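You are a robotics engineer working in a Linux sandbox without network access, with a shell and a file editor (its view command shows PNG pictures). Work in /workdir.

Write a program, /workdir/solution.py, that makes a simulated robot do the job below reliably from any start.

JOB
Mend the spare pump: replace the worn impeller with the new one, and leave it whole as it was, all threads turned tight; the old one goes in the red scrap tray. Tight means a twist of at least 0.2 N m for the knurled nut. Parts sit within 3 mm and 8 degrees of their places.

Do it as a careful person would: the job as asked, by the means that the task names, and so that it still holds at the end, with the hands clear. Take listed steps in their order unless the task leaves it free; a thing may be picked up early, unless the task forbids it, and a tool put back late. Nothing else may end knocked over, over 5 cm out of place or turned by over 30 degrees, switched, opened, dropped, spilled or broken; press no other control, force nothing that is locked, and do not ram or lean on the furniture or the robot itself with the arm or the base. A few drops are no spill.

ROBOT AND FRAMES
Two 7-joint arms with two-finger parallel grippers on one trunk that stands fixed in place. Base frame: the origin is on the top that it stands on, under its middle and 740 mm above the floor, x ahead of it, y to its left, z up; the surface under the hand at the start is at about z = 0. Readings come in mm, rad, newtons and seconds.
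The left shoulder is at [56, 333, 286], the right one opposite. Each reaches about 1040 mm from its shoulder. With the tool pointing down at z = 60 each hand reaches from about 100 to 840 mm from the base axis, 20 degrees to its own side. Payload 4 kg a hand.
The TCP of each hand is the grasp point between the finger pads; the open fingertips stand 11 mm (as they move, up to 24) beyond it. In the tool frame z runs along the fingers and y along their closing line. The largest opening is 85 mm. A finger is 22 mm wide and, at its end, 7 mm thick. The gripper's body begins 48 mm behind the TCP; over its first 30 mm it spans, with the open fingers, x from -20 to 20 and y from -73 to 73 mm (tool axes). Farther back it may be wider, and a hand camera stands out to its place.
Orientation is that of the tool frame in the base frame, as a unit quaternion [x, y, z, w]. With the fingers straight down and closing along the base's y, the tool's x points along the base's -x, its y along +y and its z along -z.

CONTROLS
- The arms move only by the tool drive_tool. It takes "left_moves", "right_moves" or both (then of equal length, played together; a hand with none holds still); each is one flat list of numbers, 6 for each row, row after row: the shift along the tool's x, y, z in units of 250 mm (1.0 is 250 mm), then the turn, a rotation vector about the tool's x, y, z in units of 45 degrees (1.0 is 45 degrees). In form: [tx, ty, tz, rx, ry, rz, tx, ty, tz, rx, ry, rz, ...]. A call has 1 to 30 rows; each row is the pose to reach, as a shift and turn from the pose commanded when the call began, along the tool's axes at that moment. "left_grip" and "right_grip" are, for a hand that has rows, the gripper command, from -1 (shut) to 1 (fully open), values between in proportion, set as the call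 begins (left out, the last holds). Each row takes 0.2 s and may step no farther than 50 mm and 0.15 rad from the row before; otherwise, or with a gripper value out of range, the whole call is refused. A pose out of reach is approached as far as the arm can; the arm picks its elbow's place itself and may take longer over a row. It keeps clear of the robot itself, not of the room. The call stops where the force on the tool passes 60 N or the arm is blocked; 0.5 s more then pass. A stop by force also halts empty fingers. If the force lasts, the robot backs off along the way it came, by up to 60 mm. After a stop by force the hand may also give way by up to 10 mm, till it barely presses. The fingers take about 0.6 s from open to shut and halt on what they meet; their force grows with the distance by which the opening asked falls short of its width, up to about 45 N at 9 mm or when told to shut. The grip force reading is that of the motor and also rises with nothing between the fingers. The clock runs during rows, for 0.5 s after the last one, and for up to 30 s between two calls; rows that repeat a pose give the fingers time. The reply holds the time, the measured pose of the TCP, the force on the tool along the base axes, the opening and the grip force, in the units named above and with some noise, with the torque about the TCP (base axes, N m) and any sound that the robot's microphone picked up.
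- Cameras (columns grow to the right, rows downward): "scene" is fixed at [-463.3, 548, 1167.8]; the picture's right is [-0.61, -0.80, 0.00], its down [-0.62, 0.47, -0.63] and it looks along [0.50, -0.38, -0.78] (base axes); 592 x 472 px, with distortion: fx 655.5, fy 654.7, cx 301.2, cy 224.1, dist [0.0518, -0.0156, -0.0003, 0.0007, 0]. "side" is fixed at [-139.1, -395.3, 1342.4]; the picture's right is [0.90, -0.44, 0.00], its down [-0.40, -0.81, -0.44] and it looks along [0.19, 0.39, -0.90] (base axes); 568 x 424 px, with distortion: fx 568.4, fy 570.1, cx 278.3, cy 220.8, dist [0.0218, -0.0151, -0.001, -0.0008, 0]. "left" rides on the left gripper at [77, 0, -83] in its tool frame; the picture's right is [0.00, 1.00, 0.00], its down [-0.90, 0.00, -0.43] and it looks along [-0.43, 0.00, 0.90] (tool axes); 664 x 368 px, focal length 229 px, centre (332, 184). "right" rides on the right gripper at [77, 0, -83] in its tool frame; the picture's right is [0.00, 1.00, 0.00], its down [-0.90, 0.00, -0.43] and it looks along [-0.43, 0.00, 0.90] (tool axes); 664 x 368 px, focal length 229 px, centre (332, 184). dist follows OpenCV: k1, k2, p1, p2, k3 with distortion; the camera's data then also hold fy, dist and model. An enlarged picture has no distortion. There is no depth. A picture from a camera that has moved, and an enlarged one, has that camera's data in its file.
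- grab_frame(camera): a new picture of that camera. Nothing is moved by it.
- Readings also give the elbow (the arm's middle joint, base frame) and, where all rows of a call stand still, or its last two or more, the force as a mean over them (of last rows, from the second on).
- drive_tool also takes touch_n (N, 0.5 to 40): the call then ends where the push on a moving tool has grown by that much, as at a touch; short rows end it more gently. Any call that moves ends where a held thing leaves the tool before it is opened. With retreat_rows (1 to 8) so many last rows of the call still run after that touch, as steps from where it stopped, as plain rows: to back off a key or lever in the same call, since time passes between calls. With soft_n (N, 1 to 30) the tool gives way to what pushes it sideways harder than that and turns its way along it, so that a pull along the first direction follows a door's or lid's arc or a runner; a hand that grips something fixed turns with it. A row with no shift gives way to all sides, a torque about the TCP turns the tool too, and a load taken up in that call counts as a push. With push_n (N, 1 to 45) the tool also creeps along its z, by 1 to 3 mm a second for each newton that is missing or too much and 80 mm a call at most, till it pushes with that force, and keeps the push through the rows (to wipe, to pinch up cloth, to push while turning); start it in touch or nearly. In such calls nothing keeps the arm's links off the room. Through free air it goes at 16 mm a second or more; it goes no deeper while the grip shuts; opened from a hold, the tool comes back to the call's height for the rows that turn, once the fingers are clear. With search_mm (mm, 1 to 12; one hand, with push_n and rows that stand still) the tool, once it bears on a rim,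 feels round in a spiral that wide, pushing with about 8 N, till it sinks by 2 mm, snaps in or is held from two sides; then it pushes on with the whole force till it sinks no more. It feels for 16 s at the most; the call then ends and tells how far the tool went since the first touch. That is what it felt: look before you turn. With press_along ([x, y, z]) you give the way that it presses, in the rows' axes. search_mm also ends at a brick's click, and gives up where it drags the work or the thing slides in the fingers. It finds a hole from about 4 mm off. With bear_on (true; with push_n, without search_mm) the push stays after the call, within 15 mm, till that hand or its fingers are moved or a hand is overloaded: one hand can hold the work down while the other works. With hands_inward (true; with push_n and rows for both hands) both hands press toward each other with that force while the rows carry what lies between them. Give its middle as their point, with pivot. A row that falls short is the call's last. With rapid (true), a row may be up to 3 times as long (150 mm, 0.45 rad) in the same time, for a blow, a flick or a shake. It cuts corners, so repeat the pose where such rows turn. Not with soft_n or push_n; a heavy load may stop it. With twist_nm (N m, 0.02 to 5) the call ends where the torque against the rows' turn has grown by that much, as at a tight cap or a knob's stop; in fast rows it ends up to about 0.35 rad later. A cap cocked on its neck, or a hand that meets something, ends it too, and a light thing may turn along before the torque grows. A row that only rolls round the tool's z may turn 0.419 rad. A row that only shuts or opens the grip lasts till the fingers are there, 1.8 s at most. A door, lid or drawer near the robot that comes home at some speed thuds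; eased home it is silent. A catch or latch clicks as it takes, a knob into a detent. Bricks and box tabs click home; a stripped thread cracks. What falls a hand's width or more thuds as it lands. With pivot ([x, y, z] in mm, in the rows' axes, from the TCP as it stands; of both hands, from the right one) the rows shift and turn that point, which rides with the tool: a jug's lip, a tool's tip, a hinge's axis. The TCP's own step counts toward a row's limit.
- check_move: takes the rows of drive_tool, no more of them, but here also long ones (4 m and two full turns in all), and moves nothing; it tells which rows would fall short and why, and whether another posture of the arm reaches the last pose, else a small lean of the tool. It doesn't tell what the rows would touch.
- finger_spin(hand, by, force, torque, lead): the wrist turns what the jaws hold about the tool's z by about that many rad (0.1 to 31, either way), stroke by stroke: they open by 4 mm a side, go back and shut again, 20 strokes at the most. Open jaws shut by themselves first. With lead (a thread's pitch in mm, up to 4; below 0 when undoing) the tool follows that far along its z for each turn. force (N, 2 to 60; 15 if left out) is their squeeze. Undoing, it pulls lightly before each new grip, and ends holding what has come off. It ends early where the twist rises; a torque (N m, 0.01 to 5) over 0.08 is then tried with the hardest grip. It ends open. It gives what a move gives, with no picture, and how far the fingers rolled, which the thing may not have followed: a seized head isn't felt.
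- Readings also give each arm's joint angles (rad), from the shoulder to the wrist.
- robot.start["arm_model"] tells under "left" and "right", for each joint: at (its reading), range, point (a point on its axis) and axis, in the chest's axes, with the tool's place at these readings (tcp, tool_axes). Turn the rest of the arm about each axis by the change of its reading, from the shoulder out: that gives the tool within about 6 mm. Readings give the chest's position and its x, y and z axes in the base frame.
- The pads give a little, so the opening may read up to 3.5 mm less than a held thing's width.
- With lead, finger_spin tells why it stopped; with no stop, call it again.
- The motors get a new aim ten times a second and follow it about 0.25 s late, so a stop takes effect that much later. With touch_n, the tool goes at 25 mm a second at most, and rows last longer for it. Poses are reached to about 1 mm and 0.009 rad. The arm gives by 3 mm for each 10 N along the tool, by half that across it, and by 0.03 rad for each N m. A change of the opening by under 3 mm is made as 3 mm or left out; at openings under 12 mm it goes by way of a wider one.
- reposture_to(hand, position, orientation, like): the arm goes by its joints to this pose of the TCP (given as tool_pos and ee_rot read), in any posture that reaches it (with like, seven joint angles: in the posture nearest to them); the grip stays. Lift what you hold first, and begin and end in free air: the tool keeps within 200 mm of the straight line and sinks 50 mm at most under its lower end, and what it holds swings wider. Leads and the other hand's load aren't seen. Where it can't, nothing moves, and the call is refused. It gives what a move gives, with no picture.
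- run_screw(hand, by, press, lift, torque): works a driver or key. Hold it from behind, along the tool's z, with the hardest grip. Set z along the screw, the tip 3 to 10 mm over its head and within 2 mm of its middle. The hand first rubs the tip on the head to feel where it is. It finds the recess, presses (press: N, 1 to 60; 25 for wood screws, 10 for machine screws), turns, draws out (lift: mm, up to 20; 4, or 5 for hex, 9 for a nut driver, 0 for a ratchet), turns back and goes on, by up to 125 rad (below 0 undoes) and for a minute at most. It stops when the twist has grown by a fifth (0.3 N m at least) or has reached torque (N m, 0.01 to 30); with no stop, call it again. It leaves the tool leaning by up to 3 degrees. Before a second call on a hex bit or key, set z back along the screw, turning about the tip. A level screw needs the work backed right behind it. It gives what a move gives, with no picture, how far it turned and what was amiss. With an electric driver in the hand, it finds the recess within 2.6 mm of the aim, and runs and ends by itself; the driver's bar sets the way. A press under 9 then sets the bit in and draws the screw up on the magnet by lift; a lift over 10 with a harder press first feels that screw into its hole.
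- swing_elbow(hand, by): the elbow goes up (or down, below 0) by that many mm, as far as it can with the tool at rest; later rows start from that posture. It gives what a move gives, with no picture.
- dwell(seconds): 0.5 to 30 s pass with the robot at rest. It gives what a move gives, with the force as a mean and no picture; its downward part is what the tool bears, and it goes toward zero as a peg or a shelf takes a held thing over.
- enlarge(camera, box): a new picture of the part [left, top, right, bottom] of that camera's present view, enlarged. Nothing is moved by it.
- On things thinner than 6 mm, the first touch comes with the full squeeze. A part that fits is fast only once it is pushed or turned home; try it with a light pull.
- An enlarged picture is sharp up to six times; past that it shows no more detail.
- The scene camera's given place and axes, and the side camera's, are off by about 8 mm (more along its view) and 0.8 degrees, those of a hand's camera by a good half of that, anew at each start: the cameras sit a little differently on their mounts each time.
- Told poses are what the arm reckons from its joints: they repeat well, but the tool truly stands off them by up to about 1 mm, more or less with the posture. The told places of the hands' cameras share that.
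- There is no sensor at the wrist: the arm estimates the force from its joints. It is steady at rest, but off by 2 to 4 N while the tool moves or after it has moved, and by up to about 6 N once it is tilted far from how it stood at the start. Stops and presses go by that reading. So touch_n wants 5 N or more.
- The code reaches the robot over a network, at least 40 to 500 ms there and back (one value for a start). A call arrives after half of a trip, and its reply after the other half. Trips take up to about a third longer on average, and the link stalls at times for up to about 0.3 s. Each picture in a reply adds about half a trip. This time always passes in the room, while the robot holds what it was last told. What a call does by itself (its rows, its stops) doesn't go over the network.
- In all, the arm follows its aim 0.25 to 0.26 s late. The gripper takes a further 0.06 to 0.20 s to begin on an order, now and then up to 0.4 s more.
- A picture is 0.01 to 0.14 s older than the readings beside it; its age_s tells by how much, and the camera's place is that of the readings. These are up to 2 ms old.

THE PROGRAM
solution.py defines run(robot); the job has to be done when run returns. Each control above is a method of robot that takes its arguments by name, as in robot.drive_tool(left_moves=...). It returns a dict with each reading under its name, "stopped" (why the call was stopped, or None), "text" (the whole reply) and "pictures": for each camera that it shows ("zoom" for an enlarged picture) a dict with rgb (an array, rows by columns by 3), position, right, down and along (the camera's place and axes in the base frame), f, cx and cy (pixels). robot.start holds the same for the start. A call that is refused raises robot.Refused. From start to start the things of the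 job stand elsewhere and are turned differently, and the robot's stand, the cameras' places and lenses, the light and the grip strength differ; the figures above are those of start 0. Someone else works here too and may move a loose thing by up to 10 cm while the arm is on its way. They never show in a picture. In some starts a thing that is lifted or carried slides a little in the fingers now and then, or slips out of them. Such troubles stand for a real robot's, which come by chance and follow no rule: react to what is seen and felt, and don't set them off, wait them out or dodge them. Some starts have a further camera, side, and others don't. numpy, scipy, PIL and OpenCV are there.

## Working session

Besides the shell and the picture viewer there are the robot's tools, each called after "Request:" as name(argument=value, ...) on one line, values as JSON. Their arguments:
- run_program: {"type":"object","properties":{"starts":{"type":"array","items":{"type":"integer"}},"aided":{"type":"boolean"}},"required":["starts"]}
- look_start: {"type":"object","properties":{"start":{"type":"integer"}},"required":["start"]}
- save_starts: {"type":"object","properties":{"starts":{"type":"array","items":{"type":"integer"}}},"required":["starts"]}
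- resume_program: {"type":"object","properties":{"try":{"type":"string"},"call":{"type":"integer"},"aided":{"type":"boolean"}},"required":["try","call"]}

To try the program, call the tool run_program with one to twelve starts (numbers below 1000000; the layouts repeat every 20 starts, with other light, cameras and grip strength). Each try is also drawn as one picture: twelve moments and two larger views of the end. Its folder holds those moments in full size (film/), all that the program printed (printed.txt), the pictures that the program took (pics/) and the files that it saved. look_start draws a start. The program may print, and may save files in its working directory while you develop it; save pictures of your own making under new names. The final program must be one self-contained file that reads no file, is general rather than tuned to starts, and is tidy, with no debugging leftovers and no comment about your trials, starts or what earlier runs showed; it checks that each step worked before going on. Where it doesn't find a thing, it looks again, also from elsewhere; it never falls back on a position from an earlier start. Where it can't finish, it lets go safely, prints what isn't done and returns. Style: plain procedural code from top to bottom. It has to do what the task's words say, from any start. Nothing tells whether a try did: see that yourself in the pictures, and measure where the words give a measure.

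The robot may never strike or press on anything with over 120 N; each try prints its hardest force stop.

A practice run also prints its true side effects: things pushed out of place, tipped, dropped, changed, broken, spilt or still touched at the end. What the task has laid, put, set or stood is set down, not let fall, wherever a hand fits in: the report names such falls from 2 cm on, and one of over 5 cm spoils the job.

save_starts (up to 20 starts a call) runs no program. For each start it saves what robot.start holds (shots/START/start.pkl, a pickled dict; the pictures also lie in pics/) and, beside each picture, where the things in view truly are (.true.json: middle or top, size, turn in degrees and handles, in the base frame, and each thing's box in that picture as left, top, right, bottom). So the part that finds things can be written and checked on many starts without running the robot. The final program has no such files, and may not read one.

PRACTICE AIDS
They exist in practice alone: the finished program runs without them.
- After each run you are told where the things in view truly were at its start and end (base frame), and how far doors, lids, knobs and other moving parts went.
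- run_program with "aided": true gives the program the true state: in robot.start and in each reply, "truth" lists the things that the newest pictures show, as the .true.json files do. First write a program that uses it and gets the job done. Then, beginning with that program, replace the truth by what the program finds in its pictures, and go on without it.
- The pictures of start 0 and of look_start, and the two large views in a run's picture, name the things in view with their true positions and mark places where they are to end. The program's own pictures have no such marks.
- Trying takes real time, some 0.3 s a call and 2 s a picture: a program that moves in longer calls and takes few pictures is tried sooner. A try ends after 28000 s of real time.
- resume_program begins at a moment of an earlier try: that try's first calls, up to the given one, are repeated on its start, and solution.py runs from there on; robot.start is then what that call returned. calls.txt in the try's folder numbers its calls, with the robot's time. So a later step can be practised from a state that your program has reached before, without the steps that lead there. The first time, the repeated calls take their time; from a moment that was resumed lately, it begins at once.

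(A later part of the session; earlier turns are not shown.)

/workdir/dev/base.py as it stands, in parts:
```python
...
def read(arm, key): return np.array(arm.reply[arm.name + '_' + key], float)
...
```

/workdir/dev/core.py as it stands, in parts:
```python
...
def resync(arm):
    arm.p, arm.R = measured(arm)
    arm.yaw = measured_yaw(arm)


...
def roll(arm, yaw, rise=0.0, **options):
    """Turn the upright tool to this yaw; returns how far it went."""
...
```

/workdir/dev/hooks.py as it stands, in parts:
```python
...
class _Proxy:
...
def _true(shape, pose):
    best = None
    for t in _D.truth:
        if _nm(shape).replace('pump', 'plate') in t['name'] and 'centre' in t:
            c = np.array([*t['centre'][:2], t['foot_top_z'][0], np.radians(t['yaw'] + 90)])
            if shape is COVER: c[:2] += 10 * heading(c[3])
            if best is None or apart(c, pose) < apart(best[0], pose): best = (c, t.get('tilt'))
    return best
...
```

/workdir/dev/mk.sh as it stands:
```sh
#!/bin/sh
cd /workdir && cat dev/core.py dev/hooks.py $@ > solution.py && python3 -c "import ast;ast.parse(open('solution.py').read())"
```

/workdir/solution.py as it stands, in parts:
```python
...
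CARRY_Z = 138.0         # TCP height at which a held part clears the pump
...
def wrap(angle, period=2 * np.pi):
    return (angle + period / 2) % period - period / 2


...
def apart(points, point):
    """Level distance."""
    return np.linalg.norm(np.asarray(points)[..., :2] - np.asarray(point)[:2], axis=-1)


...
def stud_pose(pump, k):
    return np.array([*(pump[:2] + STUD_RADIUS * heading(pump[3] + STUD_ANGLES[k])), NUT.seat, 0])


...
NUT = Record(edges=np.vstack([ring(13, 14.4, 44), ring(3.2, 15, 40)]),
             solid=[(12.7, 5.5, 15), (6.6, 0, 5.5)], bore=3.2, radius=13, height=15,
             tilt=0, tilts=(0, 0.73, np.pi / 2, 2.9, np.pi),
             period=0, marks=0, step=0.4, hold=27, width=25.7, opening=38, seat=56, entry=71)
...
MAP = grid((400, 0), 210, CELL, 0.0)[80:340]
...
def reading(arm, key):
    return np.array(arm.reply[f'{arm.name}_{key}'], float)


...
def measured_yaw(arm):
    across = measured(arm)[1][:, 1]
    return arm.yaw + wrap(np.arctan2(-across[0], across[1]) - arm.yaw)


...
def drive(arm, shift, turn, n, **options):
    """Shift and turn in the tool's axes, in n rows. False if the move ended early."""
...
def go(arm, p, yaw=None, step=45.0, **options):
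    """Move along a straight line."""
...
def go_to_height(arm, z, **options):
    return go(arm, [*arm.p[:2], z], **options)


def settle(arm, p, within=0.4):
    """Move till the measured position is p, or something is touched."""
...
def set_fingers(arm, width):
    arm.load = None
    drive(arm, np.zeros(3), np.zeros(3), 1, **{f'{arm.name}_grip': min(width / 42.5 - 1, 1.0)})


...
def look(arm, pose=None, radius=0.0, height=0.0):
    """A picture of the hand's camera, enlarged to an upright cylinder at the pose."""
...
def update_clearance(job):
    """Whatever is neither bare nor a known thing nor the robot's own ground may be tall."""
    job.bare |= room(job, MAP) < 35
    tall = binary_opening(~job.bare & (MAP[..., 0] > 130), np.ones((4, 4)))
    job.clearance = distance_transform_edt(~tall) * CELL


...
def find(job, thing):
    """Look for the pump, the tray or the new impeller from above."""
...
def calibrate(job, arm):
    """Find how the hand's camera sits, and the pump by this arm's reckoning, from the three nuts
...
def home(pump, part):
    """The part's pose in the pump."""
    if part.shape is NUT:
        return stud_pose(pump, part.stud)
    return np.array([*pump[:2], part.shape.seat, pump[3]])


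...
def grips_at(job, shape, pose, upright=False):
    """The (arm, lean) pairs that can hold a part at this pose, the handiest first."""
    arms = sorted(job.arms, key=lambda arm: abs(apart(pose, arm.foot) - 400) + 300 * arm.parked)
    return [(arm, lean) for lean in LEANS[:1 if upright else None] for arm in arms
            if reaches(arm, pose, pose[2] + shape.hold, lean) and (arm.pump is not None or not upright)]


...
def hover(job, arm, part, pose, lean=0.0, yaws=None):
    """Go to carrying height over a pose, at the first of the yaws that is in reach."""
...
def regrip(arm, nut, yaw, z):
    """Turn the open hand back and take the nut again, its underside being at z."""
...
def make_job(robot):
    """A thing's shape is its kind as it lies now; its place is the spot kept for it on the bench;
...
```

```bash
cd /workdir; cp solution.py dev/final.py; cat > dev/x_final_tight.py <<'E'

def run(robot):
    r = _Proxy(robot)
    pics = {n: r.grab_frame(camera=n)['pictures'][n] for n in ('left', 'right')}
    start = dict(r.dwell(seconds=0.5)); start['pictures'] = pics
    start['arm_model'] = {n: {'point': [[56.0, s * 333.0, 286.0]]} for n, s in (('left', 1), ('right', -1))}
    r.start = start
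    job = make_job(r)
    for arm in job.arms: arm.parked = True
    find(job, job.pump)
    arm = grips_at(job, NUT, stud_pose(job.pump.pose, 0))[0][0]
    job.bare |= apart(MAP, job.pump.pose) < 200; update_clearance(job)
    calibrate(job, arm)
    job.tray.pose = np.array([2000., 2000, 0, 0])
    for nut in job.nuts:
        nut.pose = home(arm.pump, nut)
        hover(job, arm, nut, nut.pose); set_fingers(arm, NUT.opening)
        out = []
        for twist in (0.2, 0.2):
            look(arm, nut.pose, 20, 15); before = _true(NUT, nut.pose)[0][3]
            settle(arm, np.array([*nut.pose[:2], CARRY_Z]), 1.5); go(arm, nut.pose[:3] + [0, 0, NUT.hold], touch_n=10)
            regrip(arm, nut, arm.yaw, NUT.seat)
            t0 = reading(arm, 'wrist_torque')[2]; y0 = measured_yaw(arm)
            drive(arm, np.zeros(3), np.array([0, 0, 0.45]), 30, twist_nm=twist)
            stopped = bool(arm.reply['stopped']); went = np.degrees(y0 - measured_yaw(arm))
            set_fingers(arm, NUT.opening); go_to_height(arm, CARRY_Z)
            look(arm, nut.pose, 20, 15); after = _true(NUT, nut.pose)[0][3]
            out.append('stop %s hand %.0f nut %.1f (at %.0f)' % (stopped, went, np.degrees(wrap(before - after)), np.degrees(wrap(before - np.pi / 2))))
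        print(nut.pose[:2].round(), '; '.join(out))
E
sh dev/mk.sh dev/x_final_tight.py; tail -1 runs/062_start420/calls.txt; tail -1 runs/062_start429/calls.txt
```

```text
671 1349.0 s reposture_to
704 1438.8 s reposture_to
```

Request:
resume_program(try="062_start420", call=671, aided=true)

```text
start 420: the program ran to its end; ended at 1489 s after 89 calls; force stops 0; side effects: none; picture: runs/064_start420/film.png
truly, at the start (base frame, mm): new impeller middle [49.0, 183.0, 13.0], turned 33.0 degrees; wear plate middle [210.0, 50.0, 53.0], turned -90.0 degrees; pump cover middle [200.0, 50.0, 66.0], turned -90.0 degrees; knurled nut middle [237.0, 3.0, 63.0], turned -90.0 degrees; knurled nut middle [237.0, 97.0, 63.0], turned -90.0 degrees; knurled nut middle [156.0, 50.0, 63.0], turned -90.0 degrees; red scrap tray top [190.0, -220.0, 4.0], turned -90.0 degrees; leaflet middle [499.0, 138.0, 133.0], turned -86.0 degrees; scrap tray middle [190.0, -220.0, 15.0], turned -90.0 degrees; parts box middle [560.0, 490.0, 58.0], turned -85.0 degrees
truly, at the end (base frame, mm): new impeller middle [210.0, 50.0, 45.0], turned 0.0 degrees; wear plate middle [210.0, 50.0, 53.0], turned -90.0 degrees; pump cover middle [201.0, 51.0, 66.0], turned -90.0 degrees; knurled nut middle [237.0, 3.0, 63.0], turned 43.0 degrees; knurled nut middle [237.0, 97.0, 63.0], turned -151.0 degrees; knurled nut middle [156.0, 50.0, 63.0], turned 115.0 degrees; worn impeller middle [190.0, -223.0, 17.0], turned -105.0 degrees; red scrap tray top [190.0, -220.0, 4.0], turned -90.0 degrees; scrap tray middle [190.0, -220.0, 15.0], turned -90.0 degrees; leaflet middle [499.0, 138.0, 133.0], turned -86.0 degrees
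[238.0  96.0] stop True hand 0 nut 0.0 (at -150); stop True hand 1 nut 1.0 (at -150)
[157.0  49.0] stop True hand 1 nut -1.0 (at 114); stop True hand 1 nut 0.0 (at 115)
[238.0   3.0] stop True hand 1 nut 0.0 (at 43); stop True hand 1 nut 0.0 (at 43)
```

```bash
cd /workdir; python3 - <<'E'
s=open('dev/x_final_tight.py').read()
i=s.index("        out = []")
s=s[:i]+'''        look(arm, nut.pose, 20, 15); before = _true(NUT, nut.pose)[0][3]
        settle(arm, np.array([*nut.pose[:2], CARRY_Z]), 1.5); go(arm, nut.pose[:3] + [0, 0, NUT.hold], touch_n=10)
        y = arm.yaw
        drive(arm, np.zeros(3), np.array([0, 0, 0.45]), 30, twist_nm=0.2); free = bool(arm.reply['stopped']); resync(arm)
        curves = []
        for shut in (False, True):
            if shut: regrip(arm, nut, y, NUT.seat)
            else: roll(arm, y)
            t0, curve = reading(arm, 'wrist_torque')[2], []
            for k in range(6):
                roll(arm, arm.yaw - np.radians(2)); curve.append(round(100 * (reading(arm, 'wrist_torque')[2] - t0)))
            curves.append(curve)
        set_fingers(arm, NUT.opening); go_to_height(arm, CARRY_Z)
        look(arm, nut.pose, 20, 15); after = _true(NUT, nut.pose)[0][3]
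        print(nut.pose[:2].round(), 'free-air stop', free, 'open', curves[0], 'gripped', curves[1], 'nut turned %.0f' % np.degrees(wrap(before - after)))
'''
open('dev/x_final_tight2.py','w').write(s)
E
sh dev/mk.sh dev/x_final_tight2.py
```

```text
(no output)
```

Request:
resume_program(try="062_start420", call=671, aided=true)

```text
start 420: the program ran to its end; ended at 1513 s after 104 calls; force stops 0; side effects: none; picture: runs/065_start420/film.png
truly, at the start (base frame, mm): new impeller middle [49.0, 183.0, 13.0], turned 33.0 degrees; wear plate middle [210.0, 50.0, 53.0], turned -90.0 degrees; pump cover middle [200.0, 50.0, 66.0], turned -90.0 degrees; knurled nut middle [237.0, 3.0, 63.0], turned -90.0 degrees; knurled nut middle [237.0, 97.0, 63.0], turned -90.0 degrees; knurled nut middle [156.0, 50.0, 63.0], turned -90.0 degrees; red scrap tray top [190.0, -220.0, 4.0], turned -90.0 degrees; leaflet middle [499.0, 138.0, 133.0], turned -86.0 degrees; scrap tray middle [190.0, -220.0, 15.0], turned -90.0 degrees; parts box middle [560.0, 490.0, 58.0], turned -85.0 degrees
truly, at the end (base frame, mm): wear plate middle [210.0, 50.0, 53.0], turned -90.0 degrees; pump cover middle [201.0, 51.0, 66.0], turned -90.0 degrees; knurled nut middle [237.0, 3.0, 63.0], turned 41.0 degrees; knurled nut middle [237.0, 97.0, 63.0], turned -151.0 degrees; knurled nut middle [156.0, 50.0, 63.0], turned 114.0 degrees; worn impeller middle [190.0, -223.0, 17.0], turned -105.0 degrees; red scrap tray top [190.0, -220.0, 4.0], turned -90.0 degrees; scrap tray middle [190.0, -220.0, 15.0], turned -90.0 degrees; leaflet middle [499.0, 138.0, 133.0], turned -86.0 degrees
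[238.0  96.0] free-air stop True open [10, 10, 11, 2, -1, -13] gripped [74, 65, 74, 45, 30, 43] nut turned 1
[157.0  50.0] free-air stop False open [6, -9, -21, -16, -16, -16] gripped [57, 41, 44, 54, 63, 76] nut turned 0
[238.0   2.0] free-air stop False open [1, -2, -1, -5, -4, 10] gripped [32, 34, 38, 50, 56, 47] nut turned 2
```

Request:
resume_program(try="062_start429", call=704, aided=true)

```text
start 429: the program ran to its end; ended at 1622 s after 110 calls; force stops 0; side effects: none; picture: runs/066_start429/film.png
truly, at the start (base frame, mm): new impeller middle [296.0, 102.0, 13.0], turned 48.0 degrees; wear plate middle [325.0, -170.0, 53.0], turned -45.0 degrees; pump cover middle [318.0, -177.0, 66.0], turned -45.0 degrees; knurled nut middle [377.0, -184.0, 63.0], turned -45.0 degrees; knurled nut middle [311.0, -117.0, 63.0], turned -45.0 degrees; knurled nut middle [287.0, -208.0, 63.0], turned -45.0 degrees; worn impeller middle [325.0, -170.0, 45.0], turned -45.0 degrees; red scrap tray top [502.0, -375.0, 4.0], turned -45.0 degrees; leaflet middle [573.0, -28.0, 133.0], turned -55.0 degrees; scrap tray middle [502.0, -375.0, 15.0], turned -45.0 degrees
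truly, at the end (base frame, mm): new impeller middle [325.0, -169.0, 45.0], turned 45.0 degrees; wear plate middle [326.0, -169.0, 53.0], turned -44.0 degrees; pump cover middle [319.0, -176.0, 66.0], turned -45.0 degrees; knurled nut middle [377.0, -184.0, 63.0], turned 38.0 degrees; knurled nut middle [311.0, -117.0, 63.0], turned -44.0 degrees; knurled nut middle [287.0, -208.0, 63.0], turned 170.0 degrees; worn impeller middle [511.0, -369.0, 17.0], turned -81.0 degrees; red scrap tray top [502.0, -375.0, 4.0], turned -45.0 degrees; leaflet middle [573.0, -28.0, 133.0], turned -55.0 degrees; scrap tray middle [502.0, -375.0, 15.0], turned -45.0 degrees
[ 313.0 -118.0] free-air stop False open [2, 4, 3, 6, 3, 4] gripped [50, 23, 39, 47, 50, 40] nut turned 2
[ 288.0 -209.0] free-air stop False open [8, 10, 7, 4, 15, 18] gripped [33, 13, 31, 39, 23, 26] nut turned 1
[ 379.0 -185.0] free-air stop False open [-1, 4, 11, 14, 15, 15] gripped [19, 18, 26, 29, 44, 51] nut turned 1
```

```bash
cd /workdir; cp dev/final.py solution.py; md5sum solution.py runs/063_start439/solution.py runs/062_start420/solution.py; grep -c -E "truth|pickle|open\(" solution.py; tail -12 solution.py
```

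```text
b78b76edd5c11193104e1abcdf0e048b  solution.py
b78b76edd5c11193104e1abcdf0e048b  runs/063_start439/solution.py
b78b76edd5c11193104e1abcdf0e048b  runs/062_start420/solution.py
0


def run(robot):
    job = make_job(robot)
    to_do = ['open the pump', 'scrap the worn impeller', 'put in the new impeller',
             'put back the wear plate and the cover', 'tighten the nuts']
    try:
        mend(job, to_do)
    except (Trouble, robot.Refused) as trouble:
        print(f'Stopped: {trouble}')
    clear_hands(job)
    print('Not done: ' + '; '.join(to_do) if to_do else 'The pump is mended.')
```

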